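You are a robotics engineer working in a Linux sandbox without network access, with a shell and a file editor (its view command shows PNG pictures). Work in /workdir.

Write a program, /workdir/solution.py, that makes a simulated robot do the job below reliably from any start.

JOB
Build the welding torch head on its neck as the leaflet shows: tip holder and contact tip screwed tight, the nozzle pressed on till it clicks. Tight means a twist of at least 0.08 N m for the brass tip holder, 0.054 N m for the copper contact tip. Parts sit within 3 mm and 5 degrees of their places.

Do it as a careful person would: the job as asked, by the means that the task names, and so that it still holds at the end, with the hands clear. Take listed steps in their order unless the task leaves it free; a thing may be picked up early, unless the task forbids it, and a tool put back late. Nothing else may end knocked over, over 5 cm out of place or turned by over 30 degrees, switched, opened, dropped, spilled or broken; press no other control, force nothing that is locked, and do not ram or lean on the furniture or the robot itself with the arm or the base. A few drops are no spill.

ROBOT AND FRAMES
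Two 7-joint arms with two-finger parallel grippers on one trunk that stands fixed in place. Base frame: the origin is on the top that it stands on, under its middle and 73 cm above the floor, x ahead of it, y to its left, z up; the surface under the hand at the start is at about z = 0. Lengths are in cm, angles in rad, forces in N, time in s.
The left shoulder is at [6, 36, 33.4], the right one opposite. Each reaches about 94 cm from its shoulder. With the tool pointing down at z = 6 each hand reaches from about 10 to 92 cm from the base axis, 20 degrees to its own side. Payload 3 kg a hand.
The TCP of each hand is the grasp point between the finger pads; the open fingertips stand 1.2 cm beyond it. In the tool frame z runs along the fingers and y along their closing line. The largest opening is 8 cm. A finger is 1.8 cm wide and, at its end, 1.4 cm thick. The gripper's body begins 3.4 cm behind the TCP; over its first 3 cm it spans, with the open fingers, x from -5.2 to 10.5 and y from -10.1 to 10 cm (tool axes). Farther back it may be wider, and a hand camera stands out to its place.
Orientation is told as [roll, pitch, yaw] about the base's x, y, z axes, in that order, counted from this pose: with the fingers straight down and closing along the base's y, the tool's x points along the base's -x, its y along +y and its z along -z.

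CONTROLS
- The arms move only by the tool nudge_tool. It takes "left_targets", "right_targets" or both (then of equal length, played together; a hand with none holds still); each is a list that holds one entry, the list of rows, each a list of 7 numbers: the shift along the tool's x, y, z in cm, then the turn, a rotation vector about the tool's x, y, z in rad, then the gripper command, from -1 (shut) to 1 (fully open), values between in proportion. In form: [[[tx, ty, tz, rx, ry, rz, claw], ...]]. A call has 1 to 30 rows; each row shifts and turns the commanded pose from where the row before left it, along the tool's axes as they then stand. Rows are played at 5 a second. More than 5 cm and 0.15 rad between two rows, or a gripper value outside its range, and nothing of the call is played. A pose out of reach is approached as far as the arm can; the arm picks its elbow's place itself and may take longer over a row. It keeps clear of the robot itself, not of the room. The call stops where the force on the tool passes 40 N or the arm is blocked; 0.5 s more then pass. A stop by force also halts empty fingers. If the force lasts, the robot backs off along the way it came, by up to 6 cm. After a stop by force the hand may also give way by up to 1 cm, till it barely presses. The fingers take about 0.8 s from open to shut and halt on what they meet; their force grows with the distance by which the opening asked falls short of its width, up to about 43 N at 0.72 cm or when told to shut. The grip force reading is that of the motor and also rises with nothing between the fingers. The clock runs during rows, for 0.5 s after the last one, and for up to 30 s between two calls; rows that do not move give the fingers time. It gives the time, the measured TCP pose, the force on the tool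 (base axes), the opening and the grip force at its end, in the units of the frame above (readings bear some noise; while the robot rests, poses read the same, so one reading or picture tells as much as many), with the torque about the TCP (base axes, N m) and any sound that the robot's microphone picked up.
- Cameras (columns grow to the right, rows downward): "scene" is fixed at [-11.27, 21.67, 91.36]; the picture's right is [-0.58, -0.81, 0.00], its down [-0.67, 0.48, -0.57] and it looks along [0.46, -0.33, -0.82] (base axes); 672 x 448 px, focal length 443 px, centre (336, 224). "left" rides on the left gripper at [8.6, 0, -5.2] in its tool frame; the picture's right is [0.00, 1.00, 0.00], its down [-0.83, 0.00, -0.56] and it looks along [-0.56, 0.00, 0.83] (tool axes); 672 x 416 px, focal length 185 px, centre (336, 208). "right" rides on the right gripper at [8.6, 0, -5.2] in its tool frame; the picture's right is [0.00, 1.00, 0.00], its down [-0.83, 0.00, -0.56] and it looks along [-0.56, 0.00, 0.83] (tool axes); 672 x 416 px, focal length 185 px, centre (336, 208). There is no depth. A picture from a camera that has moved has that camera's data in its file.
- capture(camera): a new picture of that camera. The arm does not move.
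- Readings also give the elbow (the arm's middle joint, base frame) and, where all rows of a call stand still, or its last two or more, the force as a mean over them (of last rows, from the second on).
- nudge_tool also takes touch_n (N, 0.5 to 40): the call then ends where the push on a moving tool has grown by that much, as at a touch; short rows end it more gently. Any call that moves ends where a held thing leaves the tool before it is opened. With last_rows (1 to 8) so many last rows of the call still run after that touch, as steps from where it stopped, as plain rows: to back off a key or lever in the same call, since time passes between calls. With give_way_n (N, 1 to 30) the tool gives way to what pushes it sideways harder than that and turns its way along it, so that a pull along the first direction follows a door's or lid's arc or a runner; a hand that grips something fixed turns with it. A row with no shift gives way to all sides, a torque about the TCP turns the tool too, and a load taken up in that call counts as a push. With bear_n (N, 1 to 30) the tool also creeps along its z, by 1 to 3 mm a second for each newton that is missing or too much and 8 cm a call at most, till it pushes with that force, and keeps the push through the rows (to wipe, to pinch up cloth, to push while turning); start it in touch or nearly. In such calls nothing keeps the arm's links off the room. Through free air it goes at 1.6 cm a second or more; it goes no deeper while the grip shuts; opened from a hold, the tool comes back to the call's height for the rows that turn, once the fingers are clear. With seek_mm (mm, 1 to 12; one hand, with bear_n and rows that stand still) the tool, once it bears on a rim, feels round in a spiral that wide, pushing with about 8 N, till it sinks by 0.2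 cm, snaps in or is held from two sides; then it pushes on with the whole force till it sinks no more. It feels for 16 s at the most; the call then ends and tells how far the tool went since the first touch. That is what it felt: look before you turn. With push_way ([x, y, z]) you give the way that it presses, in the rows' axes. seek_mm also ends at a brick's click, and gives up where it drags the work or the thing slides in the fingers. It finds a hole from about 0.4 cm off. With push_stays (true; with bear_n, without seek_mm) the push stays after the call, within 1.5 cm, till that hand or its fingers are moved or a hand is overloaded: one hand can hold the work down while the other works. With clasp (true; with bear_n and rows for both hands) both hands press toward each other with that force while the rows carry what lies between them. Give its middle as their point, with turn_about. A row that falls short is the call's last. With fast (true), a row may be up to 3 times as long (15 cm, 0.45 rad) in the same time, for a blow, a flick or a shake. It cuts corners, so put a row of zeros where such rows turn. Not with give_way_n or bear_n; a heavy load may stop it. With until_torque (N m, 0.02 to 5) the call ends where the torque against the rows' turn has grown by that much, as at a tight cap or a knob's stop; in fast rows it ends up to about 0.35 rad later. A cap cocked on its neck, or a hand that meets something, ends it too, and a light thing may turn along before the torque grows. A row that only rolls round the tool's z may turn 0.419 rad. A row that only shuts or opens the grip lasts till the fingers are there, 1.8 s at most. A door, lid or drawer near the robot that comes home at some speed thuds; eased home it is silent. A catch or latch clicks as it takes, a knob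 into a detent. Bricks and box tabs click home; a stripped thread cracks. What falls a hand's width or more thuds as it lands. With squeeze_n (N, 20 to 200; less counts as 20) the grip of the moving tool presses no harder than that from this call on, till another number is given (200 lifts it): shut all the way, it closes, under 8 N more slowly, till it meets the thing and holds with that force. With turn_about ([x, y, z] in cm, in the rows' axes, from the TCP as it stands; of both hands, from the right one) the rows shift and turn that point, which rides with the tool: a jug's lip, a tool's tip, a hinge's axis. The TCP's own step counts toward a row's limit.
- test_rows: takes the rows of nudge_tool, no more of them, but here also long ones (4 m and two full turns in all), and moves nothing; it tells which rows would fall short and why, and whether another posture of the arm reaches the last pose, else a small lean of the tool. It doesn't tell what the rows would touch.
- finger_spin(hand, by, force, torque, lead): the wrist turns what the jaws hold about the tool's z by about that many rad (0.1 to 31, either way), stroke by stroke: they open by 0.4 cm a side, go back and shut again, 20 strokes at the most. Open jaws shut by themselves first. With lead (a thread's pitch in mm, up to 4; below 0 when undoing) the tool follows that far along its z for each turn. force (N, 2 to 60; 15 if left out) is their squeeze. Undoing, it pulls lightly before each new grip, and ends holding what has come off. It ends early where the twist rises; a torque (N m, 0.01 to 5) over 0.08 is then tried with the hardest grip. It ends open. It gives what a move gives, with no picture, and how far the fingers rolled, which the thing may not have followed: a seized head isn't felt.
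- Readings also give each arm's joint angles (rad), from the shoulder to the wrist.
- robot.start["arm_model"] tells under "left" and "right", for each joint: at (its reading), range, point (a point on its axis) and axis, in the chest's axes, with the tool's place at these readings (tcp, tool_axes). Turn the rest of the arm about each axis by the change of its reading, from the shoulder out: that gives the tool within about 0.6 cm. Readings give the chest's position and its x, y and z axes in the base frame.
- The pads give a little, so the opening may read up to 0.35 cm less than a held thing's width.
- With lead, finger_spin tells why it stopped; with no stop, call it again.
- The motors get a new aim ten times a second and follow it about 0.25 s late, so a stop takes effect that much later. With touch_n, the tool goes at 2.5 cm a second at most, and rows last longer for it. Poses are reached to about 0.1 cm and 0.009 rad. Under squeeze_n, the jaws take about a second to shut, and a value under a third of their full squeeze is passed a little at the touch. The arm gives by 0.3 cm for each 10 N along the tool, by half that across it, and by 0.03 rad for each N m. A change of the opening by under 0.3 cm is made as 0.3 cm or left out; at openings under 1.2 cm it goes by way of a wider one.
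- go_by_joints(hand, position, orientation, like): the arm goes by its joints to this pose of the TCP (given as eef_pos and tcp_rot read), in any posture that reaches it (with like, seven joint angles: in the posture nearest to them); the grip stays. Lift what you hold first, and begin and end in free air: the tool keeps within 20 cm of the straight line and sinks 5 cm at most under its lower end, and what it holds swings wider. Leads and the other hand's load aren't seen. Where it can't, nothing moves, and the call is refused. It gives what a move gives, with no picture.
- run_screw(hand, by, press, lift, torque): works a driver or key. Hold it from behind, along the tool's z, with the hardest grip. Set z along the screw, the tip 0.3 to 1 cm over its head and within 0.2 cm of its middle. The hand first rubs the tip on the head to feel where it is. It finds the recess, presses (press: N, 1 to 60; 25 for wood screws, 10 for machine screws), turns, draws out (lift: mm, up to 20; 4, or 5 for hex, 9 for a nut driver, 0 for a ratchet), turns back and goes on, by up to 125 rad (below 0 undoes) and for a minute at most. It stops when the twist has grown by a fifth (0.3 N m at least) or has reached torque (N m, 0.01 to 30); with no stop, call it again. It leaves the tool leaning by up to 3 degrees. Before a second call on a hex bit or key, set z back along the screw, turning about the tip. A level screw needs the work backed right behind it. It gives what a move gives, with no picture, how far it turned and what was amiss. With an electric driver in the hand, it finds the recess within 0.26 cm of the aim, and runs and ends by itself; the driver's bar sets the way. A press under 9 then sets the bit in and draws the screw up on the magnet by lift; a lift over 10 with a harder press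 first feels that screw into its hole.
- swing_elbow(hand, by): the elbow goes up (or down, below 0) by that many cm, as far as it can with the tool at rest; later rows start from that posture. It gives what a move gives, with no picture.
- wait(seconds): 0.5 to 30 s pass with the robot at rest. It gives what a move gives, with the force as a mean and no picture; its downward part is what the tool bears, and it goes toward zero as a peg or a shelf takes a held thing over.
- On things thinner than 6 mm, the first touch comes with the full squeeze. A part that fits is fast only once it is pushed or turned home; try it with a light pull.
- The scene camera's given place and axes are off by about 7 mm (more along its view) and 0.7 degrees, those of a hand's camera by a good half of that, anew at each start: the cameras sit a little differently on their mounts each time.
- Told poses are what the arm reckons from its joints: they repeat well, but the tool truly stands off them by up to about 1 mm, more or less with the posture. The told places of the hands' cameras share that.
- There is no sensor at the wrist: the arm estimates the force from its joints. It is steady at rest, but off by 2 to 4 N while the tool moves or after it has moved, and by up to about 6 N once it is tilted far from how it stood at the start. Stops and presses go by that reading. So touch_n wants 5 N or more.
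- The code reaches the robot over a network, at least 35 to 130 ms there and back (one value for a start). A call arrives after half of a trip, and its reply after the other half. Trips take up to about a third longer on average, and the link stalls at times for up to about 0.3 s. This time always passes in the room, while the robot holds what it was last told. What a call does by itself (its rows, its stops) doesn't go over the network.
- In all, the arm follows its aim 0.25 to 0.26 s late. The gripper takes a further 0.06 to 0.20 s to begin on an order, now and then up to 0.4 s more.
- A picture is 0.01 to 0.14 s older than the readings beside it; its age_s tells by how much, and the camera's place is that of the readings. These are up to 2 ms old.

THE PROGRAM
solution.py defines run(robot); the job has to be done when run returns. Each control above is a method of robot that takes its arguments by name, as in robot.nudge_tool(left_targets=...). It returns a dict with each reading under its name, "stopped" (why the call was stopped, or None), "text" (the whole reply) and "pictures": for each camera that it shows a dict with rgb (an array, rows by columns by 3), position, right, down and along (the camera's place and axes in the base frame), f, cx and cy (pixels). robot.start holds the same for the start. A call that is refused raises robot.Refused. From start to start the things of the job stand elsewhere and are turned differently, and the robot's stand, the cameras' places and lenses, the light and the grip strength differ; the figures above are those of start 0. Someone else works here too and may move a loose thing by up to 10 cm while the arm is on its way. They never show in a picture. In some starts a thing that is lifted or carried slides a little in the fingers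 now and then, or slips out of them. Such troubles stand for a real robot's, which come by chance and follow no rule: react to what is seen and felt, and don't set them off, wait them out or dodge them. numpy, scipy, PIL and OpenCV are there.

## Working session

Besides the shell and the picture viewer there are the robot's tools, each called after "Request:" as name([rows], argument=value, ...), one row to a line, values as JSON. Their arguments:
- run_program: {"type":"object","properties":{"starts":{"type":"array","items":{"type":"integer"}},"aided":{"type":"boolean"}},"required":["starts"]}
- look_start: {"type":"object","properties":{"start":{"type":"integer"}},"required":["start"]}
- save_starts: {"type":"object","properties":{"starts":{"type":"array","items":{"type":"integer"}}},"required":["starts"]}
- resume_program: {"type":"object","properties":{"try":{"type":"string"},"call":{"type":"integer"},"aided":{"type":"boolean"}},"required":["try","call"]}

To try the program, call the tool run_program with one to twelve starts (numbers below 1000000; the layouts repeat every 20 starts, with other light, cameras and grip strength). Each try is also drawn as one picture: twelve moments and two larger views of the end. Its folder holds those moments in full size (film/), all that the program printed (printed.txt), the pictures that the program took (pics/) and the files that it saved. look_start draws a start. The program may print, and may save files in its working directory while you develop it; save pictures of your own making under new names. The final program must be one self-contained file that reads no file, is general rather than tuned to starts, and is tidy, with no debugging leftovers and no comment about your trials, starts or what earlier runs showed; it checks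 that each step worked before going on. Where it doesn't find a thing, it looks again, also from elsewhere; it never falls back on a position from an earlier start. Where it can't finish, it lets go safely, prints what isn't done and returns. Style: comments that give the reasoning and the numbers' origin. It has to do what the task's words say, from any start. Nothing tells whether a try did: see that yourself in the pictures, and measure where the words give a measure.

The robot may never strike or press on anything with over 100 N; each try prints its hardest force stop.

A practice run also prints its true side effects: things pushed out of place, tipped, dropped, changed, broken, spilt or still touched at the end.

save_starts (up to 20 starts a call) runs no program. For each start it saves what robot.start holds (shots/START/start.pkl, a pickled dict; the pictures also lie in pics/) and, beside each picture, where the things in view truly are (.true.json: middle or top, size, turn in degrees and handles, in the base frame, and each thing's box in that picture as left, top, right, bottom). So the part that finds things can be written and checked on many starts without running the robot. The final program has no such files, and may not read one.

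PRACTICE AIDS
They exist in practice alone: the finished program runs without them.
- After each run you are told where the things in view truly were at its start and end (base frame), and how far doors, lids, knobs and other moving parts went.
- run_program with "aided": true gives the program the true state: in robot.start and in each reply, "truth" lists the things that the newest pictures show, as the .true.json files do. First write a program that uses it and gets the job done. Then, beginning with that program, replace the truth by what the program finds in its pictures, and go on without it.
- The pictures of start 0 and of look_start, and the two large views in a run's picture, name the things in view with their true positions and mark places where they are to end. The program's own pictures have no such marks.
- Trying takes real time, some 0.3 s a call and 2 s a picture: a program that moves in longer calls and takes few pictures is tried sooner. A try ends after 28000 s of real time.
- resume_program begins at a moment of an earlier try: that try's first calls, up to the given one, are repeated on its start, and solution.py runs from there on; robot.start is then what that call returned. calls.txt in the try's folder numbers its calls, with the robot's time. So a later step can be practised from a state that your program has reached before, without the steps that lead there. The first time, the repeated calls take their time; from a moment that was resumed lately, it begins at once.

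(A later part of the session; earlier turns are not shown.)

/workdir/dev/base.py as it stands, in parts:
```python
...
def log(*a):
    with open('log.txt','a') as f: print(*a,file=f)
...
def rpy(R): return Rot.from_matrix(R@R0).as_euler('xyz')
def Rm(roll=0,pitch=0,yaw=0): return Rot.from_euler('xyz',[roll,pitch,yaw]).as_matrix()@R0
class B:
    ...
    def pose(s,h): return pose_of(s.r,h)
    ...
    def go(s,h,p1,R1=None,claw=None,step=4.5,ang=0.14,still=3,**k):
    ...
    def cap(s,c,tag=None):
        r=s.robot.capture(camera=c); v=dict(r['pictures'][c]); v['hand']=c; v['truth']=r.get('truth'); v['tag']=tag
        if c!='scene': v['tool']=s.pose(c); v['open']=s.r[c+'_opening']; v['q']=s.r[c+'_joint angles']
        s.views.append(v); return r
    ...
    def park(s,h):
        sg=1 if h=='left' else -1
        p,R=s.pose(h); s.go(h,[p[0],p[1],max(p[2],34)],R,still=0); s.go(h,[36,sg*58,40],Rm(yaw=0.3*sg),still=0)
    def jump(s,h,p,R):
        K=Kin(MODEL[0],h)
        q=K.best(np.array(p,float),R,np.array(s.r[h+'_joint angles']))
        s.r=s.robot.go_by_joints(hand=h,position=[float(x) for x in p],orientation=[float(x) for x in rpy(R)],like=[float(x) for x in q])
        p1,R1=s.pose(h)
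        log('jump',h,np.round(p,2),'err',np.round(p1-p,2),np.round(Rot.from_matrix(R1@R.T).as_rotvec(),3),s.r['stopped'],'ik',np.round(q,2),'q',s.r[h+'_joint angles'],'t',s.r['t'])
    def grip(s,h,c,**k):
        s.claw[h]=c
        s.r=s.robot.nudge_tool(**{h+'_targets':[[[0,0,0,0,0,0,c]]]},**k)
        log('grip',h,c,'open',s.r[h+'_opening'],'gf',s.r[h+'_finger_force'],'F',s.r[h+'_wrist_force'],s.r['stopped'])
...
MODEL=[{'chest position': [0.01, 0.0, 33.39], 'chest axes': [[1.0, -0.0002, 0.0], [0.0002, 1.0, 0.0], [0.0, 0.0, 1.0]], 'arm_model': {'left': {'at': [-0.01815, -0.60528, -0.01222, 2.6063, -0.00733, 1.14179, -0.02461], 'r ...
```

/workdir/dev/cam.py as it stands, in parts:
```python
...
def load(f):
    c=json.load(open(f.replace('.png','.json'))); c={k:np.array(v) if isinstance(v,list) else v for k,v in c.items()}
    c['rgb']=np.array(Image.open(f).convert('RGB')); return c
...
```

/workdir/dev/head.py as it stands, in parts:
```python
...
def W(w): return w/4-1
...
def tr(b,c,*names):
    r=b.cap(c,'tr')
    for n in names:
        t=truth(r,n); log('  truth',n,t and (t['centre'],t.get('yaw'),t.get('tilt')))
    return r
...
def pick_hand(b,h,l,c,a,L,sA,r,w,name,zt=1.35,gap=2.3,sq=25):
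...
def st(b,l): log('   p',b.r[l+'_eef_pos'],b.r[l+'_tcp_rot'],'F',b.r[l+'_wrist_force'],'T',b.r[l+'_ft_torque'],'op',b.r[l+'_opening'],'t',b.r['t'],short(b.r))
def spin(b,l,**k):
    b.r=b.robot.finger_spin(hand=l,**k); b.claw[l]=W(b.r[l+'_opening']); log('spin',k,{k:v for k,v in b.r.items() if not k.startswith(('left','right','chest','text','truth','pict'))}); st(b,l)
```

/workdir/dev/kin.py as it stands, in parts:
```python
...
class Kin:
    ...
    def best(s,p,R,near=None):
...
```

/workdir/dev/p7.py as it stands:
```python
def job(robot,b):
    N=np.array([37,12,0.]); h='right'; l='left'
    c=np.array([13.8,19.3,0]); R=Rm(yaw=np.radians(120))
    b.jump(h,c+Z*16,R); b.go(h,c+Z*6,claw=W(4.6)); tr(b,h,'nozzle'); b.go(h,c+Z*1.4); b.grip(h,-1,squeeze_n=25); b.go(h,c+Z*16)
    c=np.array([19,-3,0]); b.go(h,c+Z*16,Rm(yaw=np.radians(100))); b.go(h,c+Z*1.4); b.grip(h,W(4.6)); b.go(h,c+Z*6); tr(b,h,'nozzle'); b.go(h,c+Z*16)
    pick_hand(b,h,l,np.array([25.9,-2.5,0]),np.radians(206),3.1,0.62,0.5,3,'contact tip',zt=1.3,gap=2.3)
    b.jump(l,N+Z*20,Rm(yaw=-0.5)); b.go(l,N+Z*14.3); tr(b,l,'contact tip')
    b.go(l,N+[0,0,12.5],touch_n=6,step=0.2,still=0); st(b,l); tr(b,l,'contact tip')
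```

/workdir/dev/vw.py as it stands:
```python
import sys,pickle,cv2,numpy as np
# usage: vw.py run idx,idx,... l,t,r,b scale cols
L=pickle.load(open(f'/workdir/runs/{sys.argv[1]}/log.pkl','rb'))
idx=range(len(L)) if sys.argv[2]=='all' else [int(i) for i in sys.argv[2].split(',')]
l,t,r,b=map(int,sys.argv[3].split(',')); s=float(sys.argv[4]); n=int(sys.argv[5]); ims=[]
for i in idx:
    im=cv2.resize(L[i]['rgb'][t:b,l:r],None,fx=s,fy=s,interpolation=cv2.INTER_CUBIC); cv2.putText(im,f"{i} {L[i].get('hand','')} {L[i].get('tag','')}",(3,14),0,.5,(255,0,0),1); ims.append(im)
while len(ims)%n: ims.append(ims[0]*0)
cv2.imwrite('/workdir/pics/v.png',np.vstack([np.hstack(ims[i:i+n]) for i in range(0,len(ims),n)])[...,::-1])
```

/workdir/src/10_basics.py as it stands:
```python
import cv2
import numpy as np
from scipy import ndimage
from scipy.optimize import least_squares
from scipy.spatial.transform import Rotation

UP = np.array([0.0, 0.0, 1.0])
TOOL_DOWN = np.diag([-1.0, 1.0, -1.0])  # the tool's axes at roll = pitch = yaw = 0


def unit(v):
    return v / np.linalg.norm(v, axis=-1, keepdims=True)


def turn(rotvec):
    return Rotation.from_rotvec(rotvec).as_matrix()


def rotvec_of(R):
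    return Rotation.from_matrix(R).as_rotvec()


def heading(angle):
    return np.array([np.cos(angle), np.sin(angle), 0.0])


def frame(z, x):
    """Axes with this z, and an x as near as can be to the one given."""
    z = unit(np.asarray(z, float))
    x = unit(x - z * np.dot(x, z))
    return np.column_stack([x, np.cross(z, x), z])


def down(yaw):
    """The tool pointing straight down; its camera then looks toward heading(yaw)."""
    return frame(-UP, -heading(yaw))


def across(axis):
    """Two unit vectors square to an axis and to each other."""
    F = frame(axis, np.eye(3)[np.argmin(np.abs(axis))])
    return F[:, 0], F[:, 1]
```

View /workdir/pics/v.png

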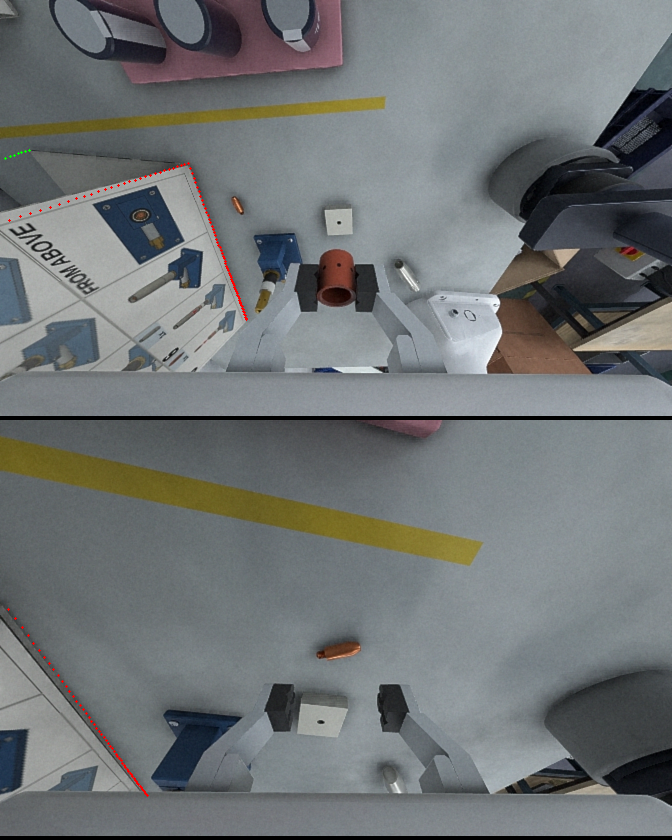

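```bash
cd /workdir; cat > src/40_joints.py <<'E'


# ---------------------------------------------------------------- the arm's joints

class Joints:
    """One arm's kinematics, from the model that the robot gives. Postures come in batches."""

    def __init__(self, start, hand):
        model = start["arm_model"][hand]
        chest, origin = np.array(start["chest axes"]).T, np.array(start["chest position"])
        self.rest, self.range = np.array(model["at"]), np.array(model["range"])
        self.points = np.array(model["point"]) @ chest.T + origin
        self.axes = unit(np.array(model["axis"]) @ chest.T)
        self.tcp = chest @ model["tcp"] + origin
        self.tool = turn(rotvec_of(chest @ np.array(model["tool_axes"]).T))
        self.shoulder = self.points[0]

    def forward(self, q):
        """The TCP, the tool's axes, and a point and the axis of each joint."""
        turns = turn(((q - self.rest)[..., None] * self.axes).reshape(-1, 3)).reshape(-1, 7, 3, 3)
        R, shift = np.tile(np.eye(3), (len(q), 1, 1)), np.zeros((len(q), 3))
        points, axes = np.empty((2, len(q), 7, 3))
        for i in range(7):
            points[:, i], axes[:, i] = R @ self.points[i] + shift, R @ self.axes[i]
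            R = R @ turns[:, i]
            shift = points[:, i] - R @ self.points[i]
        return R @ self.tcp + shift, R @ self.tool, points, axes

    def solve(self, p, R, q, lean):
        """Newton's method from postures q, with the elbow `lean` cm to the left of the upright
        plane through shoulder and wrist. Returns the postures and which of them reach the pose."""
        left = unit(np.cross(UP, p - 20 * R[:, 2] - self.shoulder))
        for _ in range(30):
            at, tool, points, axes = self.forward(q)
            miss = np.column_stack([(p - at) / 30, rotvec_of(R @ tool.transpose(0, 2, 1)),
                                    (lean - (points[:, 3] - self.shoulder) @ left) / 30])
            elbow = np.cross(axes, points[:, 3:4] - points) @ left * (np.arange(7) < 3)
            J = np.concatenate([np.cross(axes, at[:, None] - points) / 30, axes, elbow[..., None] / 30], 2)
            step = np.linalg.solve(J @ J.transpose(0, 2, 1) + 1e-3 * np.eye(7), J @ miss[..., None])[..., 0]
            q = q + step / np.maximum(1, 2 * np.abs(step).max(1, keepdims=True))
            q = np.clip(q, self.range[:, 0] + 0.08, self.range[:, 1] - 0.08)
            if np.abs(step).max() < 1e-3:
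                break
        return q, np.linalg.norm(miss[:, :6], axis=1) < 3e-3
E
cat > dev/q1.py <<'E'
def job(robot,b):
    b.park('left'); h='right'
    p,R=b.pose(h); b.go(h,[p[0],p[1],34],still=0); b.go(h,[30,-15,30],Rm())
    J=Joints(robot.start,h)
    for tgt,yaw in (((13.8,19.3),120),((13.8,19.3),180),((11.8,14.5),180),((11.8,14.5),90),((12.5,6.6),180),((12.5,6.6),90),((12.9,-3.3),180),((16.5,19.8),110)):
        p=np.r_[tgt,14.]; R=down(np.radians(yaw)); az=np.arctan2(p[1]+36,p[0]-6)
        lean=np.array([0,-6,-12,-18.]); seed=np.tile([az,.4,0,2.1,0,.7,az-np.radians(yaw)],(4,1))
        Q,ok=J.solve(p,R,seed,lean)
        for q,o,le in zip(Q,ok,lean):
            if not o: log(tgt,yaw,le,'noik'); continue
            try:
                b.r=robot.go_by_joints(hand=h,position=list(p),orientation=list(rpy(R)),like=list(q))
                t=robot.test_rows(right_targets=[[[0,0,12.6/6,0,0,0,1]]*6])
                log(tgt,yaw,le,'OK',np.round(q,2),np.round(b.r['right_joint angles'],2),b.r['right_elbow'],b.r['stopped'],{k:v for k,v in t.items() if k!='pictures'})
                b.jump(h,[28,0,22],down(1.5))
            except robot.Refused as e: log(tgt,yaw,le,'refused',e)
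E
cat src/10_basics.py src/40_joints.py dev/kin.py dev/base.py dev/head.py dev/q1.py > solution.py
```

```text
(no output)
```

Request:
run_program(starts=[10], aided=true)

```text
start 10: the program ran to its end; ended at 133 s after 82 calls; force stops 0; side effects: none; picture: runs/017_start10/film.png
truly, at the start (base frame, cm): insulator ring middle [34.7, 23.9, 0.6], turned 117.0 degrees; gas diffuser middle [25.8, -3.8, 1.1], turned -11.0 degrees; brass tip holder middle [24.4, 22.4, 0.7], turned -123.0 degrees; copper contact tip middle [40.7, 1.9, 0.5], turned -86.0 degrees; gas nozzle middle [13.8, 19.3, 1.2], turned 30.0 degrees; torch head leaflet middle [57.8, 14.4, 13.3], turned -99.0 degrees; striped capacitor middle [42.0, -16.5, 3.5], turned -90.0 degrees; striped capacitor middle [35.0, -16.5, 3.5], turned 0.0 degrees; board relay middle [42.5, -22.9, 2.1], turned 0.0 degrees; pink parts pad middle [35.0, -19.5, 0.6], turned -90.0 degrees; board relay middle [35.5, -22.9, 2.1], turned 0.0 degrees; striped capacitor middle [28.0, -16.5, 3.5], turned 180.0 degrees
truly, at the end (base frame, cm): insulator ring middle [34.7, 23.9, 0.6], turned 117.0 degrees; gas diffuser middle [25.8, -3.8, 1.1], turned -11.0 degrees; brass tip holder middle [24.4, 22.4, 0.7], turned -123.0 degrees; copper contact tip middle [40.7, 1.9, 0.5], turned -86.0 degrees; gas nozzle middle [13.8, 19.3, 1.2], turned 30.0 degrees; contact tip rack middle [26.0, 5.5, 0.6], turned -90.0 degrees; striped capacitor middle [28.0, -16.5, 3.5], turned 180.0 degrees; striped capacitor middle [35.0, -16.5, 3.5], turned 0.0 degrees; striped capacitor middle [42.0, -16.5, 3.5], turned -90.0 degrees; pink parts pad middle [35.0, -19.5, 0.6], turned -90.0 degrees; board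 relay middle [42.5, -22.9, 2.1], turned 0.0 degrees; torch head leaflet middle [57.8, 14.4, 13.3], turned -99.0 degrees
```

```bash
cd /workdir; grep -v -E '^(go|jump)' runs/017_start10/log.txt | cut -c1-420
```

```text
(13.8, 19.3) 120 0.0 refused it found no way there; nothing moved
(13.8, 19.3) 120 -6.0 refused it found no way there; nothing moved
(13.8, 19.3) 120 -12.0 refused it found no way there; nothing moved
(13.8, 19.3) 120 -18.0 refused it found no way there; nothing moved
(13.8, 19.3) 180 0.0 refused it found no way there; nothing moved
(13.8, 19.3) 180 -6.0 refused it found no way there; nothing moved
(13.8, 19.3) 180 -12.0 refused it found no way there; nothing moved
(13.8, 19.3) 180 -18.0 refused it found no way there; nothing moved
(11.8, 14.5) 180 0.0 OK [ 1.46  0.2   0.    2.37 -0.    0.57 -1.68] [ 1.4   0.2   0.06  2.37 -0.02  0.57 -1.67] [8.01, -21.61, 62.7] None {'stopped': None, 'text': 'every row is in reach', 'every row is in reach': '', 'truth': [{'name': 'insulator ring', 'centre': [34.7, 23.9, 0.6], 'size': [2.0, 1.9, 1.2], 'yaw': 117.0, 'tilt': 0, 'foot_top_z': [0.0, 1.2]}, {'name': 'gas diffuser', 'centre': [25.8, -3.8, 1.1], 'size
(11.8, 14.5) 180 -6.0 OK [ 0.7   0.28  0.73  2.36 -0.33  0.6  -1.45] [ 0.7   0.28  0.74  2.36 -0.34  0.6  -1.45] [13.59, -22.4, 62.12] None {'stopped': None, 'text': 'every row is in reach', 'every row is in reach': '', 'truth': [{'name': 'insulator ring', 'centre': [34.7, 23.9, 0.6], 'size': [2.0, 1.9, 1.2], 'yaw': 117.0, 'tilt': 0, 'foot_top_z': [0.0, 1.2]}, {'name': 'gas diffuser', 'centre': [25.8, -3.8, 1.1], 'si
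(11.8, 14.5) 180 -12.0 OK [ 0.36  0.44  1.07  2.34 -0.64  0.68 -1.24] [ 0.36  0.44  1.06  2.34 -0.63  0.68 -1.25] [19.5, -23.28, 60.3] None {'stopped': None, 'text': 'every row is in reach', 'every row is in reach': '', 'truth': [{'name': 'insulator ring', 'centre': [34.7, 23.9, 0.6], 'size': [2.0, 1.9, 1.2], 'yaw': 117.0, 'tilt': 0, 'foot_top_z': [0.0, 1.2]}, {'name': 'gas diffuser', 'centre': [25.8, -3.8, 1.1], 'si
(11.8, 14.5) 180 -18.0 OK [ 0.19  0.66  1.25  2.31 -0.9   0.83 -1.07] [ 0.2   0.64  1.24  2.31 -0.88  0.81 -1.09] [25.01, -24.21, 57.21] None {'stopped': None, 'text': 'every row is in reach', 'every row is in reach': '', 'truth': [{'name': 'insulator ring', 'centre': [34.7, 23.9, 0.6], 'size': [2.0, 1.9, 1.2], 'yaw': 117.0, 'tilt': 0, 'foot_top_z': [0.0, 1.2]}, {'name': 'gas diffuser', 'centre': [25.8, -3.8, 1.1], '
(11.8, 14.5) 90 0.0 OK [ 1.46  0.2   0.    2.37 -0.    0.57 -0.11] [ 1.41  0.21  0.05  2.37 -0.03  0.57 -0.09] [7.98, -21.59, 62.59] None {'stopped': None, 'text': 'every row is in reach', 'every row is in reach': '', 'truth': [{'name': 'insulator ring', 'centre': [34.7, 23.9, 0.6], 'size': [2.0, 1.9, 1.2], 'yaw': 117.0, 'tilt': 0, 'foot_top_z': [0.0, 1.2]}, {'name': 'gas diffuser', 'centre': [25.8, -3.8, 1.1], 'size
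(11.8, 14.5) 90 -6.0 OK [ 0.7   0.28  0.73  2.36 -0.33  0.6   0.12] [ 0.71  0.28  0.72  2.36 -0.33  0.6   0.12] [13.48, -22.31, 62.09] None {'stopped': None, 'text': 'every row is in reach', 'every row is in reach': '', 'truth': [{'name': 'insulator ring', 'centre': [34.7, 23.9, 0.6], 'size': [2.0, 1.9, 1.2], 'yaw': 117.0, 'tilt': 0, 'foot_top_z': [0.0, 1.2]}, {'name': 'gas diffuser', 'centre': [25.8, -3.8, 1.1], 'si
(11.8, 14.5) 90 -12.0 OK [ 0.36  0.44  1.07  2.34 -0.64  0.68  0.33] [ 0.38  0.43  1.05  2.34 -0.61  0.68  0.31] [19.02, -23.19, 60.5] None {'stopped': None, 'text': 'every row is in reach', 'every row is in reach': '', 'truth': [{'name': 'insulator ring', 'centre': [34.7, 23.9, 0.6], 'size': [2.0, 1.9, 1.2], 'yaw': 117.0, 'tilt': 0, 'foot_top_z': [0.0, 1.2]}, {'name': 'gas diffuser', 'centre': [25.8, -3.8, 1.1], 'si
(11.8, 14.5) 90 -18.0 OK [ 0.19  0.66  1.25  2.31 -0.9   0.83  0.5 ] [ 0.21  0.62  1.23  2.31 -0.87  0.8   0.48] [24.62, -24.09, 57.52] None {'stopped': None, 'text': 'every row is in reach', 'every row is in reach': '', 'truth': [{'name': 'insulator ring', 'centre': [34.7, 23.9, 0.6], 'size': [2.0, 1.9, 1.2], 'yaw': 117.0, 'tilt': 0, 'foot_top_z': [0.0, 1.2]}, {'name': 'gas diffuser', 'centre': [25.8, -3.8, 1.1], 's
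(12.5, 6.6) 180 0.0 OK [ 1.41  0.03  0.    2.63 -0.    0.49 -1.72] [ 1.17  0.03  0.25  2.63 -0.01  0.49 -1.71] [7.6, -27.1, 64.81] None {'stopped': None, 'text': 'every row is in reach', 'every row is in reach': '', 'truth': [{'name': 'insulator ring', 'centre': [34.7, 23.9, 0.6], 'size': [2.0, 1.9, 1.2], 'yaw': 117.0, 'tilt': 0, 'foot_top_z': [0.0, 1.2]}, {'name': 'gas diffuser', 'centre': [25.8, -3.8, 1.1], 'size':
(12.5, 6.6) 180 -6.0 OK [-0.02  0.18  1.39  2.62 -0.36  0.52 -1.46] [-0.02  0.18  1.39  2.62 -0.36  0.52 -1.46] [13.3, -27.98, 64.21] None {'stopped': None, 'text': 'every row is in reach', 'every row is in reach': '', 'truth': [{'name': 'insulator ring', 'centre': [34.7, 23.9, 0.6], 'size': [2.0, 1.9, 1.2], 'yaw': 117.0, 'tilt': 0, 'foot_top_z': [0.0, 1.2]}, {'name': 'gas diffuser', 'centre': [25.8, -3.8, 1.1], 'siz
(12.5, 6.6) 180 -12.0 OK [-0.11  0.37  1.44  2.59 -0.67  0.61 -1.24] [-0.1   0.37  1.43  2.59 -0.67  0.62 -1.24] [19.19, -29.21, 62.49] None {'stopped': None, 'text': 'every row is in reach', 'every row is in reach': '', 'truth': [{'name': 'insulator ring', 'centre': [34.7, 23.9, 0.6], 'size': [2.0, 1.9, 1.2], 'yaw': 117.0, 'tilt': 0, 'foot_top_z': [0.0, 1.2]}, {'name': 'gas diffuser', 'centre': [25.8, -3.8, 1.1], 's
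(12.5, 6.6) 180 -18.0 OK [-0.15  0.58  1.47  2.56 -0.92  0.75 -1.08] [-0.15  0.57  1.47  2.56 -0.92  0.74 -1.07] [24.8, -30.5, 59.59] None {'stopped': None, 'text': 'every row is in reach', 'every row is in reach': '', 'truth': [{'name': 'insulator ring', 'centre': [34.7, 23.9, 0.6], 'size': [2.0, 1.9, 1.2], 'yaw': 117.0, 'tilt': 0, 'foot_top_z': [0.0, 1.2]}, {'name': 'gas diffuser', 'centre': [25.8, -3.8, 1.1], 'siz
(12.5, 6.6) 90 0.0 OK [ 1.42  0.03  0.    2.63 -0.    0.49 -0.15] [ 1.12  0.03  0.3   2.63 -0.02  0.49 -0.13] [7.62, -27.1, 64.81] None {'stopped': None, 'text': 'every row is in reach', 'every row is in reach': '', 'truth': [{'name': 'insulator ring', 'centre': [34.7, 23.9, 0.6], 'size': [2.0, 1.9, 1.2], 'yaw': 117.0, 'tilt': 0, 'foot_top_z': [0.0, 1.2]}, {'name': 'gas diffuser', 'centre': [25.8, -3.8, 1.1], 'size':
(12.5, 6.6) 90 -6.0 OK [-0.02  0.18  1.39  2.62 -0.36  0.52  0.11] [-0.02  0.17  1.38  2.62 -0.34  0.51  0.1 ] [13.0, -27.99, 64.31] None {'stopped': None, 'text': 'every row is in reach', 'every row is in reach': '', 'truth': [{'name': 'insulator ring', 'centre': [34.7, 23.9, 0.6], 'size': [2.0, 1.9, 1.2], 'yaw': 117.0, 'tilt': 0, 'foot_top_z': [0.0, 1.2]}, {'name': 'gas diffuser', 'centre': [25.8, -3.8, 1.1], 'size
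(12.5, 6.6) 90 -12.0 OK [-0.11  0.37  1.44  2.59 -0.67  0.61  0.33] [-0.1   0.35  1.44  2.59 -0.64  0.6   0.3 ] [18.51, -29.1, 62.79] None {'stopped': None, 'text': 'every row is in reach', 'every row is in reach': '', 'truth': [{'name': 'insulator ring', 'centre': [34.7, 23.9, 0.6], 'size': [2.0, 1.9, 1.2], 'yaw': 117.0, 'tilt': 0, 'foot_top_z': [0.0, 1.2]}, {'name': 'gas diffuser', 'centre': [25.8, -3.8, 1.1], 'siz
(12.5, 6.6) 90 -18.0 refused it found no way there; nothing moved
(12.9, -3.3) 180 0.0 OK [ 1.36 -0.23 -0.    2.93 -0.    0.44 -1.78] [ 1.35 -0.23  0.01  2.93  0.    0.43 -1.78] [6.11, -35.11, 66.01] None {'stopped': None, 'text': 'every row is in reach', 'every row is in reach': '', 'truth': [{'name': 'insulator ring', 'centre': [34.7, 23.9, 0.6], 'size': [2.0, 1.9, 1.2], 'yaw': 117.0, 'tilt': 0, 'foot_top_z': [0.0, 1.2]}, {'name': 'gas diffuser', 'centre': [25.8, -3.8, 1.1], 'siz
(12.9, -3.3) 180 -6.0 OK [-1.17  0.28  2.43  2.92 -0.41  0.47 -1.5 ] [-1.09  0.3   2.33  2.92 -0.48  0.48 -1.45] [13.11, -36.7, 65.3] None {'stopped': None, 'text': 'every row is in reach', 'every row is in reach': '', 'truth': [{'name': 'insulator ring', 'centre': [34.7, 23.9, 0.6], 'size': [2.0, 1.9, 1.2], 'yaw': 117.0, 'tilt': 0, 'foot_top_z': [0.0, 1.2]}, {'name': 'gas diffuser', 'centre': [25.8, -3.8, 1.1], 'siz
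(12.9, -3.3) 180 -12.0 OK [-0.84  0.41  2.02  2.89 -0.74  0.57 -1.27] [-0.83  0.41  2.01  2.89 -0.74  0.57 -1.27] [17.9, -37.98, 63.71] None {'stopped': None, 'text': 'every row is in reach', 'every row is in reach': '', 'truth': [{'name': 'insulator ring', 'centre': [34.7, 23.9, 0.6], 'size': [2.0, 1.9, 1.2], 'yaw': 117.0, 'tilt': 0, 'foot_top_z': [0.0, 1.2]}, {'name': 'gas diffuser', 'centre': [25.8, -3.8, 1.1], 's
(12.9, -3.3) 180 -18.0 OK [-0.68  0.6   1.82  2.86 -0.98  0.72 -1.11] [-0.67  0.61  1.81  2.86 -1.    0.73 -1.09] [23.9, -39.98, 60.4] None {'stopped': None, 'text': 'every row is in reach', 'every row is in reach': '', 'truth': [{'name': 'insulator ring', 'centre': [34.7, 23.9, 0.6], 'size': [2.0, 1.9, 1.2], 'yaw': 117.0, 'tilt': 0, 'foot_top_z': [0.0, 1.2]}, {'name': 'gas diffuser', 'centre': [25.8, -3.8, 1.1], 'si
(16.5, 19.8) 110 0.0 OK [ 1.38  0.34  0.    2.16 -0.    0.64 -0.53] [ 1.33  0.34  0.05  2.15 -0.03  0.65 -0.51] [9.9, -18.0, 60.39] None {'stopped': None, 'text': 'every row is in reach', 'every row is in reach': '', 'truth': [{'name': 'insulator ring', 'centre': [34.7, 23.9, 0.6], 'size': [2.0, 1.9, 1.2], 'yaw': 117.0, 'tilt': 0, 'foot_top_z': [0.0, 1.2]}, {'name': 'gas diffuser', 'centre': [25.8, -3.8, 1.1], 'size'
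(16.5, 19.8) 110 -6.0 OK [ 0.84  0.4   0.54  2.15 -0.32  0.67 -0.31] [ 0.84  0.4   0.54  2.14 -0.33  0.68 -0.31] [15.28, -19.11, 59.8] None {'stopped': None, 'text': 'every row is in reach', 'every row is in reach': '', 'truth': [{'name': 'insulator ring', 'centre': [34.7, 23.9, 0.6], 'size': [2.0, 1.9, 1.2], 'yaw': 117.0, 'tilt': 0, 'foot_top_z': [0.0, 1.2]}, {'name': 'gas diffuser', 'centre': [25.8, -3.8, 1.1], 'si
(16.5, 19.8) 110 -12.0 OK [ 0.5   0.54  0.9   2.12 -0.63  0.76 -0.11] [ 0.52  0.53  0.89  2.12 -0.61  0.76 -0.12] [20.79, -20.32, 57.89] None {'stopped': None, 'text': 'every row is in reach', 'every row is in reach': '', 'truth': [{'name': 'insulator ring', 'centre': [34.7, 23.9, 0.6], 'size': [2.0, 1.9, 1.2], 'yaw': 117.0, 'tilt': 0, 'foot_top_z': [0.0, 1.2]}, {'name': 'gas diffuser', 'centre': [25.8, -3.8, 1.1], '
(16.5, 19.8) 110 -18.0 OK [ 0.29  0.76  1.15  2.09 -0.91  0.92  0.05] [ 0.32  0.73  1.12  2.09 -0.87  0.9   0.04] [26.31, -21.6, 54.6] None {'stopped': None, 'text': 'every row is in reach', 'every row is in reach': '', 'truth': [{'name': 'insulator ring', 'centre': [34.7, 23.9, 0.6], 'size': [2.0, 1.9, 1.2], 'yaw': 117.0, 'tilt': 0, 'foot_top_z': [0.0, 1.2]}, {'name': 'gas diffuser', 'centre': [25.8, -3.8, 1.1], 'si
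```

```bash
cd /workdir; python3 - <<'E'
s=open('dev/p7.py').read()
s=s.replace("    c=np.array([13.8,19.3,0])","""    J=Joints(MODEL[0],l); p=np.array([46,59,40.]); R=down(0.5)
    Q,ok=J.solve(p,R,np.array([[-1.8,.2,1.3,2.,0,1.1,0]]),np.array([7.])); log(Q,ok)
    b.r=robot.go_by_joints(hand=l,position=list(p),orientation=list(rpy(R)),like=list(Q[0])); log(b.r['left_joint angles'])
    c=np.array([13.8,19.3,0])""")
open('dev/p7.py','w').write(s)
E
cat src/10_basics.py src/40_joints.py dev/kin.py dev/base.py dev/head.py dev/p7.py > solution.py
```

```text
(no output)
```

Request:
resume_program(try="015_start10", call=108, aided=true)

```text
start 10: the program ran to its end; ended at 317 s after 47 calls; force stops 0; side effects: torch tip is still touched; picture: runs/018_start10/film.png
truly, at the start (base frame, cm): insulator ring middle [34.7, 23.9, 0.6], turned 117.0 degrees; gas diffuser middle [25.8, -3.8, 1.1], turned -11.0 degrees; brass tip holder middle [24.4, 22.4, 0.7], turned -123.0 degrees; copper contact tip middle [40.7, 1.9, 0.5], turned -86.0 degrees; gas nozzle middle [13.8, 19.3, 1.2], turned 30.0 degrees; torch head leaflet middle [57.8, 14.4, 13.3], turned -99.0 degrees; striped capacitor middle [42.0, -16.5, 3.5], turned -90.0 degrees; striped capacitor middle [35.0, -16.5, 3.5], turned 0.0 degrees; board relay middle [42.5, -22.9, 2.1], turned 0.0 degrees; pink parts pad middle [35.0, -19.5, 0.6], turned -90.0 degrees; board relay middle [35.5, -22.9, 2.1], turned 0.0 degrees; striped capacitor middle [28.0, -16.5, 3.5], turned 180.0 degrees
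truly, at the end (base frame, cm): insulator ring middle [37.0, 12.0, 7.6], turned 66.0 degrees; gas diffuser middle [37.0, 12.0, 9.3], turned -68.0 degrees; brass tip holder middle [37.0, 12.0, 9.5], turned -40.0 degrees; copper contact tip middle [37.0, 12.0, 12.1], turned -20.0 degrees; gas nozzle middle [19.0, -3.0, 1.2], turned 11.0 degrees; contact tip rack middle [26.0, 5.5, 0.6], turned -90.0 degrees; torch head leaflet middle [58.7, 14.3, 13.3], turned -98.0 degrees; striped capacitor middle [35.0, -16.5, 3.5], turned 0.0 degrees; striped capacitor middle [42.0, -16.5, 3.5], turned -90.0 degrees; striped capacitor middle [28.0, -16.5, 3.5], turned 180.0 degrees; pink parts pad middle [35.0, -19.5, 0.6], turned -90.0 degrees; power board leaflet middle [62.4, -40.0, 13.3], turned -90.0 degrees; board relay middle [35.5, -22.9, 2.1], turned 0.0 degrees; board relay middle [42.5, -22.9, 2.1], turned 0.0 degrees; ring choke middle [28.0, -22.9, 2.6], turned 0.0 degrees; grey parts pad middle [35.0, -60.5, 1.1], turned -90.0 degrees
```

```bash
cd /workdir; head -2 runs/018_start10/log.txt; cat runs/018_start10/log.txt | sed 's/ q \[.*//' | grep -E 'truth|grip|   p|stopped' | cut -c1-150; tail -1 runs/018_start10/calls.txt; python3 dev/vw.py 018_start10 2,3,4,6,8,10,12,13,14,15 276,190,396,350 2.2 5
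```

```text
[[-2.78234     0.43984855  2.67917114  2.29579034 -0.20170571  1.2508708
   0.13668774]] [False]
  truth nozzle ([13.8, 19.3, 1.2], 30.0, 90)
grip right -1 open 2.44 gf 23.8 F [2.5, 0.4, 2.2] None
grip right 0.1499999999999999 open 4.64 gf 0.0 F [-0.9, 3.9, 2.4] None
  truth nozzle ([19.0, -3.0, 1.2], 11.0, 90)
grip right -1 open 0.88 gf 28.5 F [-1.0, 2.1, 2.5] None
grip left -0.25 open 3.01 gf 0.0 F [0.2, 0.4, -1.5] None
  truth contact tip ([36.0, 1.2, 22.1], -77.0, 45)
  truth contact tip ([36.0, 1.2, 22.1], -77.0, 45)
  truth contact tip ([36.0, 1.2, 22.1], -77.0, 45)
grip left -1 open 0.9 gf 24.4 F [2.0, 4.5, -0.5] None
grip right -0.25 open 2.97 gf 0.1 F [1.7, 0.8, 1.8] None
  truth contact tip ([36.0, 1.2, 22.1], -77.0, 45)
  truth contact tip ([36.9, 11.9, 13.0], -20.0, 0)
go left [37.  12.  12.5] err [-0.02  0.06  0.96] [0. 0. 0.] stopped in row 6 (left hand): the force on the tool changed by as much as was asked; the c
   p [36.98, 12.06, 13.46] [0.002, 0.0, -0.504] F [-2.6, 3.0, 1.5] T [-0.31, -0.2, 0.05] op 0.9 t 316.8 stopped in row 6 (left hand): the force on the
  truth contact tip ([37.0, 12.0, 12.1], -20.0, 0)
155 316.9 s capture
```

```bash
cd /workdir; cp pics/v.png pics/v0.png; cat > dev/p8.py <<'E'
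def job(robot,b):
    N=np.array([37,12,0.]); h='right'; l='left'; b.claw[l]=-1
    for k in range(4):
        spin(b,l,by=31,force=20,torque=0.08,lead=1.0); tr(b,l,'contact tip')
        if b.r['stopped']: break
    b.go(l,N+Z*12.9)
    spin(b,l,by=2,force=25,torque=0.09,lead=1.0); tr(b,l,'contact tip')
    b.grip(l,W(4)); b.go(l,N+Z*16); b.cap(l,'stack'); b.go(l,N+Z*24); b.go(l,[40,50,36],Rm(),still=0)
    pick_hand(b,h,l,np.array([19,-3,0]),np.radians(-79),7.8,2.0,1.23,4.6,'nozzle',zt=1.4,gap=2.9,sq=40)
    b.jump(l,N+Z*26,Rm(yaw=-0.5)); b.go(l,N+Z*18.6); tr(b,l,'nozzle')
    b.go(l,N+Z*10,touch_n=6,step=0.3,still=0); st(b,l); tr(b,l,'nozzle')
E
python3 - <<'E'
s=open('/workdir/dev/p8.py').read()
s=s.replace("    pick_hand(b,h,l,np.array([19,-3,0]),np.radians(-79)","    b.jump(h,[32,-10,24],Rm()); pick_hand(b,h,l,np.array([19,-3,0]),np.radians(-79)")
open('/workdir/dev/p8.py','w').write(s)
E
python3 - <<'E'
exec(open('/workdir/dev/lib.py').read()); exec(open('/workdir/dev/kin.py').read()); exec(open('/workdir/dev/base.py').read().split('MODEL=')[0]); import pickle
S=pickle.load(open('/workdir/shots/10/start.pkl','rb'))
a=np.radians(-79); g=np.array([19,-3,0])-heading(a)*1.9
for h in ('left','right'): print(h,[Kin(S,h).best(g+UP*z,down(a)) for z in (18,1.4)])
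E
```

```text
left [array([ 1.169, -0.19 ,  0.078,  2.739,  0.026,  0.592, -0.155]), array([ 1.388,  0.38 , -0.073,  2.68 ,  0.317,  0.086, -0.374])]
right [array([ 1.907, -0.329, -0.753,  2.792, -0.384,  0.629, -3.406]), array([ 0.634,  0.415,  0.369,  2.662, -1.023,  0.171, -2.914])]
```

View /workdir/pics/v0.png

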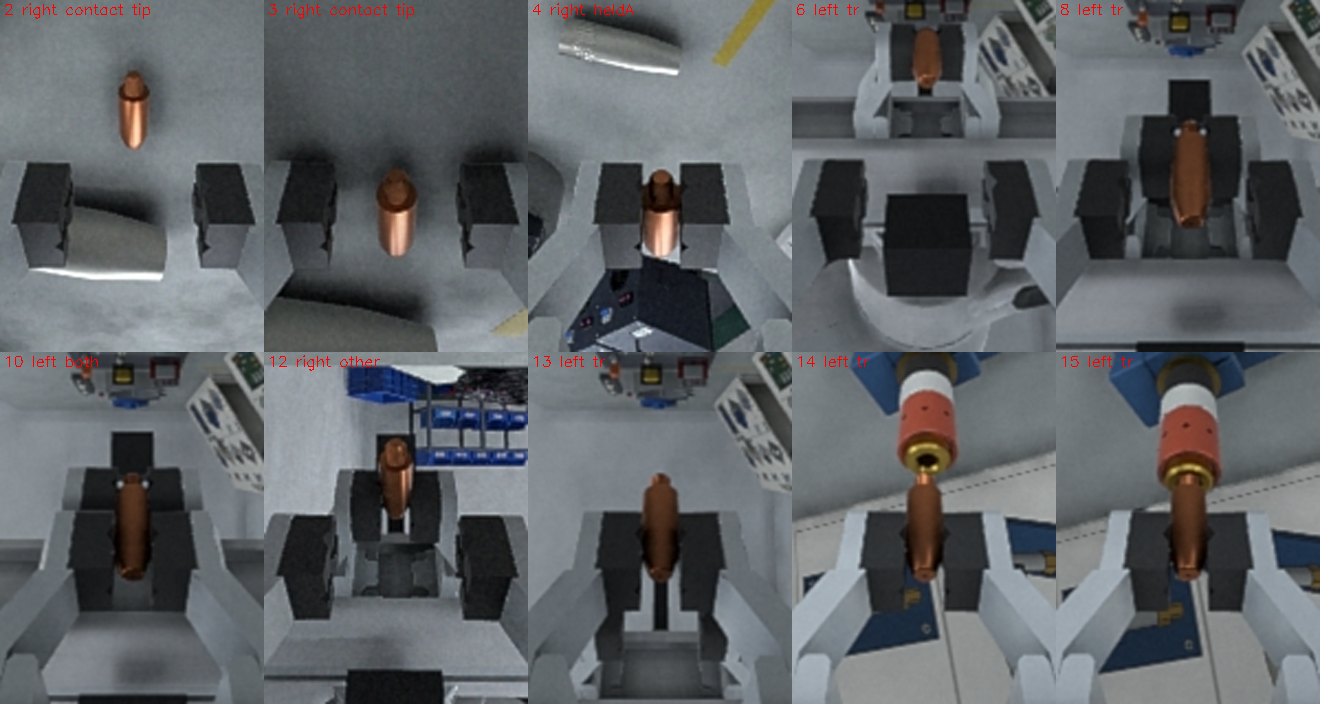

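```bash
cd /workdir; python3 - <<'E'
s=open('/workdir/dev/p8.py').read()
s=s[:s.index("    b.grip(l,W(4))")]+'''    b.grip(l,W(4)); b.go(l,N+Z*16); b.cap(l,'stack'); b.go(l,N+Z*24); h,l=l,h
    pick_hand(b,h,l,np.array([19,-3,0]),np.radians(-79),7.8,2.0,1.23,4.6,'nozzle',zt=1.4,gap=2.9,sq=40)
    b.jump(l,N+Z*26,Rm(yaw=0.5)); b.go(l,N+Z*18.6); tr(b,l,'nozzle')
    b.go(l,N+Z*10,touch_n=6,step=0.3,still=0); st(b,l); tr(b,l,'nozzle')
'''
open('/workdir/dev/p8.py','w').write(s)
E
cat src/10_basics.py src/40_joints.py dev/kin.py dev/base.py dev/head.py dev/p8.py > solution.py
```

```text
(no output)
```

Request:
resume_program(try="018_start10", call=154, aided=true)

```text
start 10: the program ran to its end; ended at 494 s after 45 calls; force stops 0; side effects: torch nozzle is still touched; picture: runs/019_start10/film.png
truly, at the start (base frame, cm): insulator ring middle [34.7, 23.9, 0.6], turned 117.0 degrees; gas diffuser middle [25.8, -3.8, 1.1], turned -11.0 degrees; brass tip holder middle [24.4, 22.4, 0.7], turned -123.0 degrees; copper contact tip middle [40.7, 1.9, 0.5], turned -86.0 degrees; gas nozzle middle [13.8, 19.3, 1.2], turned 30.0 degrees; torch head leaflet middle [57.8, 14.4, 13.3], turned -99.0 degrees; striped capacitor middle [42.0, -16.5, 3.5], turned -90.0 degrees; striped capacitor middle [35.0, -16.5, 3.5], turned 0.0 degrees; board relay middle [42.5, -22.9, 2.1], turned 0.0 degrees; pink parts pad middle [35.0, -19.5, 0.6], turned -90.0 degrees; board relay middle [35.5, -22.9, 2.1], turned 0.0 degrees; striped capacitor middle [28.0, -16.5, 3.5], turned 180.0 degrees
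truly, at the end (base frame, cm): insulator ring middle [37.0, 12.0, 7.6], turned 66.0 degrees; gas nozzle middle [37.1, 12.1, 12.3], turned -60.0 degrees; contact tip rack middle [26.0, 5.5, 0.6], turned -90.0 degrees; torch head leaflet middle [58.7, 14.3, 13.3], turned -98.0 degrees; striped capacitor middle [35.0, -16.5, 3.5], turned 0.0 degrees; striped capacitor middle [42.0, -16.5, 3.5], turned -90.0 degrees; striped capacitor middle [28.0, -16.5, 3.5], turned 180.0 degrees; pink parts pad middle [35.0, -19.5, 0.6], turned -90.0 degrees; board relay middle [42.5, -22.9, 2.1], turned 0.0 degrees; ring choke middle [28.0, -22.9, 2.6], turned 0.0 degrees
```

```bash
cd /workdir; cat runs/019_start10/log.txt | sed 's/ q \[.*//' | grep -E 'truth|grip|   p|stopped' | grep -v '^spin' | cut -c1-250; tail -1 runs/019_start10/calls.txt
```

```text
   p [36.99, 12.06, 13.05] [0.012, -0.005, 2.433] F [-0.8, 0.4, -1.2] T [0.03, 0.05, 0.03] op 1.61 t 375.3 fingers rolled: 19.024 | strokes: 7
  truth contact tip ([37.0, 12.0, 11.8], -30.0, 0)
   p [37.01, 12.08, 12.83] [-0.003, -0.021, -2.604] F [-1.6, 3.6, -0.6] T [-0.38, -0.14, 0.03] op 1.69 t 417.2 fingers rolled: 5.445 | strokes: 5 | stopped: the twist at the wrist rose to the torque asked for
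  truth contact tip ([37.0, 12.0, 11.7], -13.0, 0)
   p [36.99, 12.05, 12.88] [-0.002, -0.026, -2.725] F [0.6, 3.4, -1.7] T [-0.3, 0.14, 0.03] op 1.72 t 446.9 fingers rolled: 1.065 | strokes: 4 | stopped: the twist at the wrist rose to the torque asked for
  truth contact tip ([37.0, 12.0, 11.7], -16.0, 0)
grip left 0.0 open 4.0 gf 0.0 F [0.4, 3.5, -1.8] None
grip left -1 open 2.42 gf 40.8 F [-0.5, 1.6, -0.8] None
grip right 0.1499999999999999 open 4.58 gf 0.1 F [0.4, 2.5, 1.6] None
  truth nozzle ([35.9, -1.5, 23.2], 1.0, 45)
  truth nozzle ([35.9, -1.5, 23.2], 1.0, 45)
  truth nozzle ([35.9, -1.5, 23.2], 1.0, 45)
grip right -1 open 2.46 gf 40.5 F [-1.5, 1.8, 3.0] None
grip left 0.1499999999999999 open 4.62 gf 0.1 F [0.0, 2.4, -1.7] None
  truth nozzle ([36.0, -1.5, 23.2], 1.0, 45)
  truth nozzle ([37.0, 12.0, 17.7], -60.0, 0)
go right [37. 12. 10.] err [0.04 0.09 3.39] [0. 0. 0.] stopped in row 20 (right hand): the force on the tool changed by as much as was asked; the commanded pose now lies on the row's line, as far along as the tool got F [-0.2, 0.3, -0.7]
   p [37.04, 12.09, 13.39] [-0.002, 0.001, 0.503] F [-0.2, 0.3, -0.7] T [0.07, -0.14, -0.03] op 2.46 t 493.9 stopped in row 20 (right hand): the force on the tool changed by as much as was asked; the commanded pose now lies on the row's line, as far 
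  truth nozzle ([37.1, 12.1, 12.3], -60.0, 0)
199 494.0 s capture
```

```bash
cd /workdir; cat > dev/p9.py <<'E'
def job(robot,b):
    N=np.array([37,12,0.]); l='right'; b.claw[l]=-1
    for z in (13.1,12.8,12.3,11.8,11.3,11.0,10.8,10.6,10.4,10.2,10.0,9.8):
        b.go(l,N+Z*z,step=0.2,still=2); st(b,l)
        if b.r['stopped']: break
    tr(b,l,'nozzle')
    b.go(l,b.pose(l)[0]+Z*0.9,step=0.2); st(b,l); tr(b,l,'nozzle')
E
cat src/10_basics.py src/40_joints.py dev/kin.py dev/base.py dev/head.py dev/p9.py > solution.py
```

```text
(no output)
```

Request:
resume_program(try="019_start10", call=198, aided=true)

```text
start 10: the program ran to its end; ended at 515 s after 15 calls; force stops 1, the hardest at 41 N; side effects: torch nozzle is still touched; picture: runs/020_start10/film.png
truly, at the start (base frame, cm): insulator ring middle [34.7, 23.9, 0.6], turned 117.0 degrees; gas diffuser middle [25.8, -3.8, 1.1], turned -11.0 degrees; brass tip holder middle [24.4, 22.4, 0.7], turned -123.0 degrees; copper contact tip middle [40.7, 1.9, 0.5], turned -86.0 degrees; gas nozzle middle [13.8, 19.3, 1.2], turned 30.0 degrees; torch head leaflet middle [57.8, 14.4, 13.3], turned -99.0 degrees; striped capacitor middle [42.0, -16.5, 3.5], turned -90.0 degrees; striped capacitor middle [35.0, -16.5, 3.5], turned 0.0 degrees; board relay middle [42.5, -22.9, 2.1], turned 0.0 degrees; pink parts pad middle [35.0, -19.5, 0.6], turned -90.0 degrees; board relay middle [35.5, -22.9, 2.1], turned 0.0 degrees; striped capacitor middle [28.0, -16.5, 3.5], turned 180.0 degrees
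truly, at the end (base frame, cm): insulator ring middle [37.0, 12.0, 7.6], turned 66.0 degrees; gas diffuser middle [37.0, 12.0, 9.3], turned -67.0 degrees; brass tip holder middle [37.0, 12.0, 9.5], turned -40.0 degrees; copper contact tip middle [37.0, 12.0, 11.7], turned -16.0 degrees; gas nozzle middle [37.0, 12.0, 10.2], turned -60.0 degrees; contact tip rack middle [26.0, 5.5, 0.6], turned -90.0 degrees; torch head leaflet middle [58.7, 14.3, 13.3], turned -98.0 degrees; striped capacitor middle [35.0, -16.5, 3.5], turned 0.0 degrees; striped capacitor middle [42.0, -16.5, 3.5], turned -90.0 degrees; striped capacitor middle [28.0, -16.5, 3.5], turned 180.0 degrees; pink parts pad middle [35.0, -19.5, 0.6], turned -90.0 degrees; board relay middle [42.5, -22.9, 2.1], turned 0.0 degrees; ring choke middle [28.0, -22.9, 2.6], turned 0.0 degrees
```

```bash
cd /workdir; cat runs/020_start10/log.txt | grep -E 'truth|   p' | cut -c1-250; tail -1 runs/020_start10/calls.txt
```

```text
   p [37.01, 11.96, 13.06] [-0.002, 0.002, 0.503] F [1.0, 0.1, 0.1] T [0.02, 0.07, 0.07] op 2.46 t 495.3 
   p [37.0, 12.03, 12.87] [-0.002, 0.002, 0.503] F [1.1, 0.7, -0.1] T [0.11, 0.03, 0.13] op 2.46 t 496.7 
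   p [36.99, 12.03, 12.28] [-0.002, 0.002, 0.503] F [1.4, -0.2, 1.1] T [0.18, 0.05, 0.01] op 2.46 t 498.3 
   p [37.0, 11.97, 11.82] [-0.002, 0.002, 0.503] F [0.7, 0.7, 0.7] T [0.01, 0.06, 0.03] op 2.46 t 499.9 
   p [36.97, 12.04, 11.51] [-0.002, 0.003, 0.503] F [-0.6, 0.5, 5.1] T [0.07, -0.01, -0.03] op 2.46 t 501.6 
   p [36.98, 12.04, 11.09] [0.002, 0.004, 0.504] F [-1.2, 2.3, 9.3] T [-0.05, 0.14, 0.0] op 2.46 t 503.2 
   p [37.05, 12.08, 10.99] [0.002, 0.004, 0.503] F [-1.5, -0.7, 12.3] T [0.17, 0.09, -0.01] op 2.46 t 504.6 
   p [37.03, 12.04, 10.61] [0.004, -0.002, 0.503] F [0.0, 3.3, 9.9] T [0.0, 0.15, 0.03] op 2.46 t 506.2 heard: snap
   p [37.02, 12.02, 10.56] [0.005, -0.005, 0.503] F [0.0, 4.3, 11.2] T [0.1, 0.06, 0.01] op 2.46 t 507.6 
   p [37.01, 12.03, 10.56] [0.003, -0.007, 0.503] F [-1.8, 2.0, 18.0] T [0.04, 0.09, 0.0] op 2.46 t 509.1 
   p [37.03, 12.07, 10.42] [0.003, -0.009, 0.503] F [-5.8, -1.2, 29.3] T [-0.16, -0.07, 0.05] op 2.46 t 510.7 
   p [37.02, 12.06, 10.29] [0.002, -0.01, 0.503] F [-1.0, 1.5, 2.3] T [0.04, -0.04, -0.03] op 2.44 t 512.4 stops so far: 1, the hardest at 41 N | stopped in row 6 (right hand): the force on the tool passed its limit at 41 N (the readings are from aft
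  truth nozzle ([37.0, 12.0, 9.5], -60.0, 0)
   p [37.02, 12.03, 11.03] [0.002, -0.012, 0.503] F [1.4, 2.3, -4.1] T [0.1, 0.05, 0.01] op 2.46 t 514.7 stops so far: 1, the hardest at 41 N
  truth nozzle ([37.0, 12.0, 10.2], -60.0, 0)
213 514.8 s capture
```

```bash
cd /workdir; sed -n 155,163p runs/019_start10/calls.txt | tr '\n' ';'; cat > dev/p10.py <<'E'
def job(robot,b):
    N=np.array([37,12,0.]); l='left'; b.claw[l]=W(1.7)
    b.go(l,N+Z*12.4,squeeze_n=200)
    for T in (0.03,0.045,0.06,0.07,0.08,0.1):
        spin(b,l,by=-0.6,force=40,torque=T,lead=-1.0); tr(b,l,'contact tip')
        if not b.r['stopped']: break
    for T in (0.08,0.1,0.13,0.16,0.2,0.25,0.3):
        spin(b,l,by=1.5,force=40,torque=T,lead=1.0); tr(b,l,'contact tip')
E
cat src/10_basics.py src/40_joints.py dev/kin.py dev/base.py dev/head.py dev/p10.py > solution.py
```

```text
155 375.3 s finger_spin;156 375.4 s capture;157 417.2 s finger_spin;158 417.3 s capture;159 418.8 s nudge_tool;160 446.9 s finger_spin;161 447.0 s capture;162 448.0 s nudge_tool;163 449.4 s nudge_tool;
```

Request:
resume_program(try="019_start10", call=157, aided=true)

```text
start 10: the program ran to its end; ended at 560 s after 21 calls; force stops 0; side effects: none; picture: runs/021_start10/film.png
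truly, at the start (base frame, cm): insulator ring middle [34.7, 23.9, 0.6], turned 117.0 degrees; gas diffuser middle [25.8, -3.8, 1.1], turned -11.0 degrees; brass tip holder middle [24.4, 22.4, 0.7], turned -123.0 degrees; copper contact tip middle [40.7, 1.9, 0.5], turned -86.0 degrees; gas nozzle middle [13.8, 19.3, 1.2], turned 30.0 degrees; torch head leaflet middle [57.8, 14.4, 13.3], turned -99.0 degrees; striped capacitor middle [42.0, -16.5, 3.5], turned -90.0 degrees; striped capacitor middle [35.0, -16.5, 3.5], turned 0.0 degrees; board relay middle [42.5, -22.9, 2.1], turned 0.0 degrees; pink parts pad middle [35.0, -19.5, 0.6], turned -90.0 degrees; board relay middle [35.5, -22.9, 2.1], turned 0.0 degrees; striped capacitor middle [28.0, -16.5, 3.5], turned 180.0 degrees
truly, at the end (base frame, cm): insulator ring middle [37.0, 12.0, 7.6], turned 66.0 degrees; gas diffuser middle [37.0, 12.0, 9.3], turned -68.0 degrees; brass tip holder middle [37.0, 12.0, 9.5], turned -40.0 degrees; copper contact tip middle [37.0, 12.0, 11.7], turned -20.0 degrees; gas nozzle middle [19.0, -3.0, 1.2], turned 11.0 degrees; contact tip rack middle [26.0, 5.5, 0.6], turned -90.0 degrees; torch head leaflet middle [58.7, 14.3, 13.3], turned -98.0 degrees; striped capacitor middle [35.0, -16.5, 3.5], turned 0.0 degrees; striped capacitor middle [42.0, -16.5, 3.5], turned -90.0 degrees; striped capacitor middle [28.0, -16.5, 3.5], turned 180.0 degrees; pink parts pad middle [35.0, -19.5, 0.6], turned -90.0 degrees; board relay middle [35.5, -22.9, 2.1], turned 0.0 degrees; power board leaflet middle [62.4, -40.0, 13.3], turned -90.0 degrees; board relay middle [42.5, -22.9, 2.1], turned 0.0 degrees; ring choke middle [28.0, -22.9, 2.6], turned 0.0 degrees
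```

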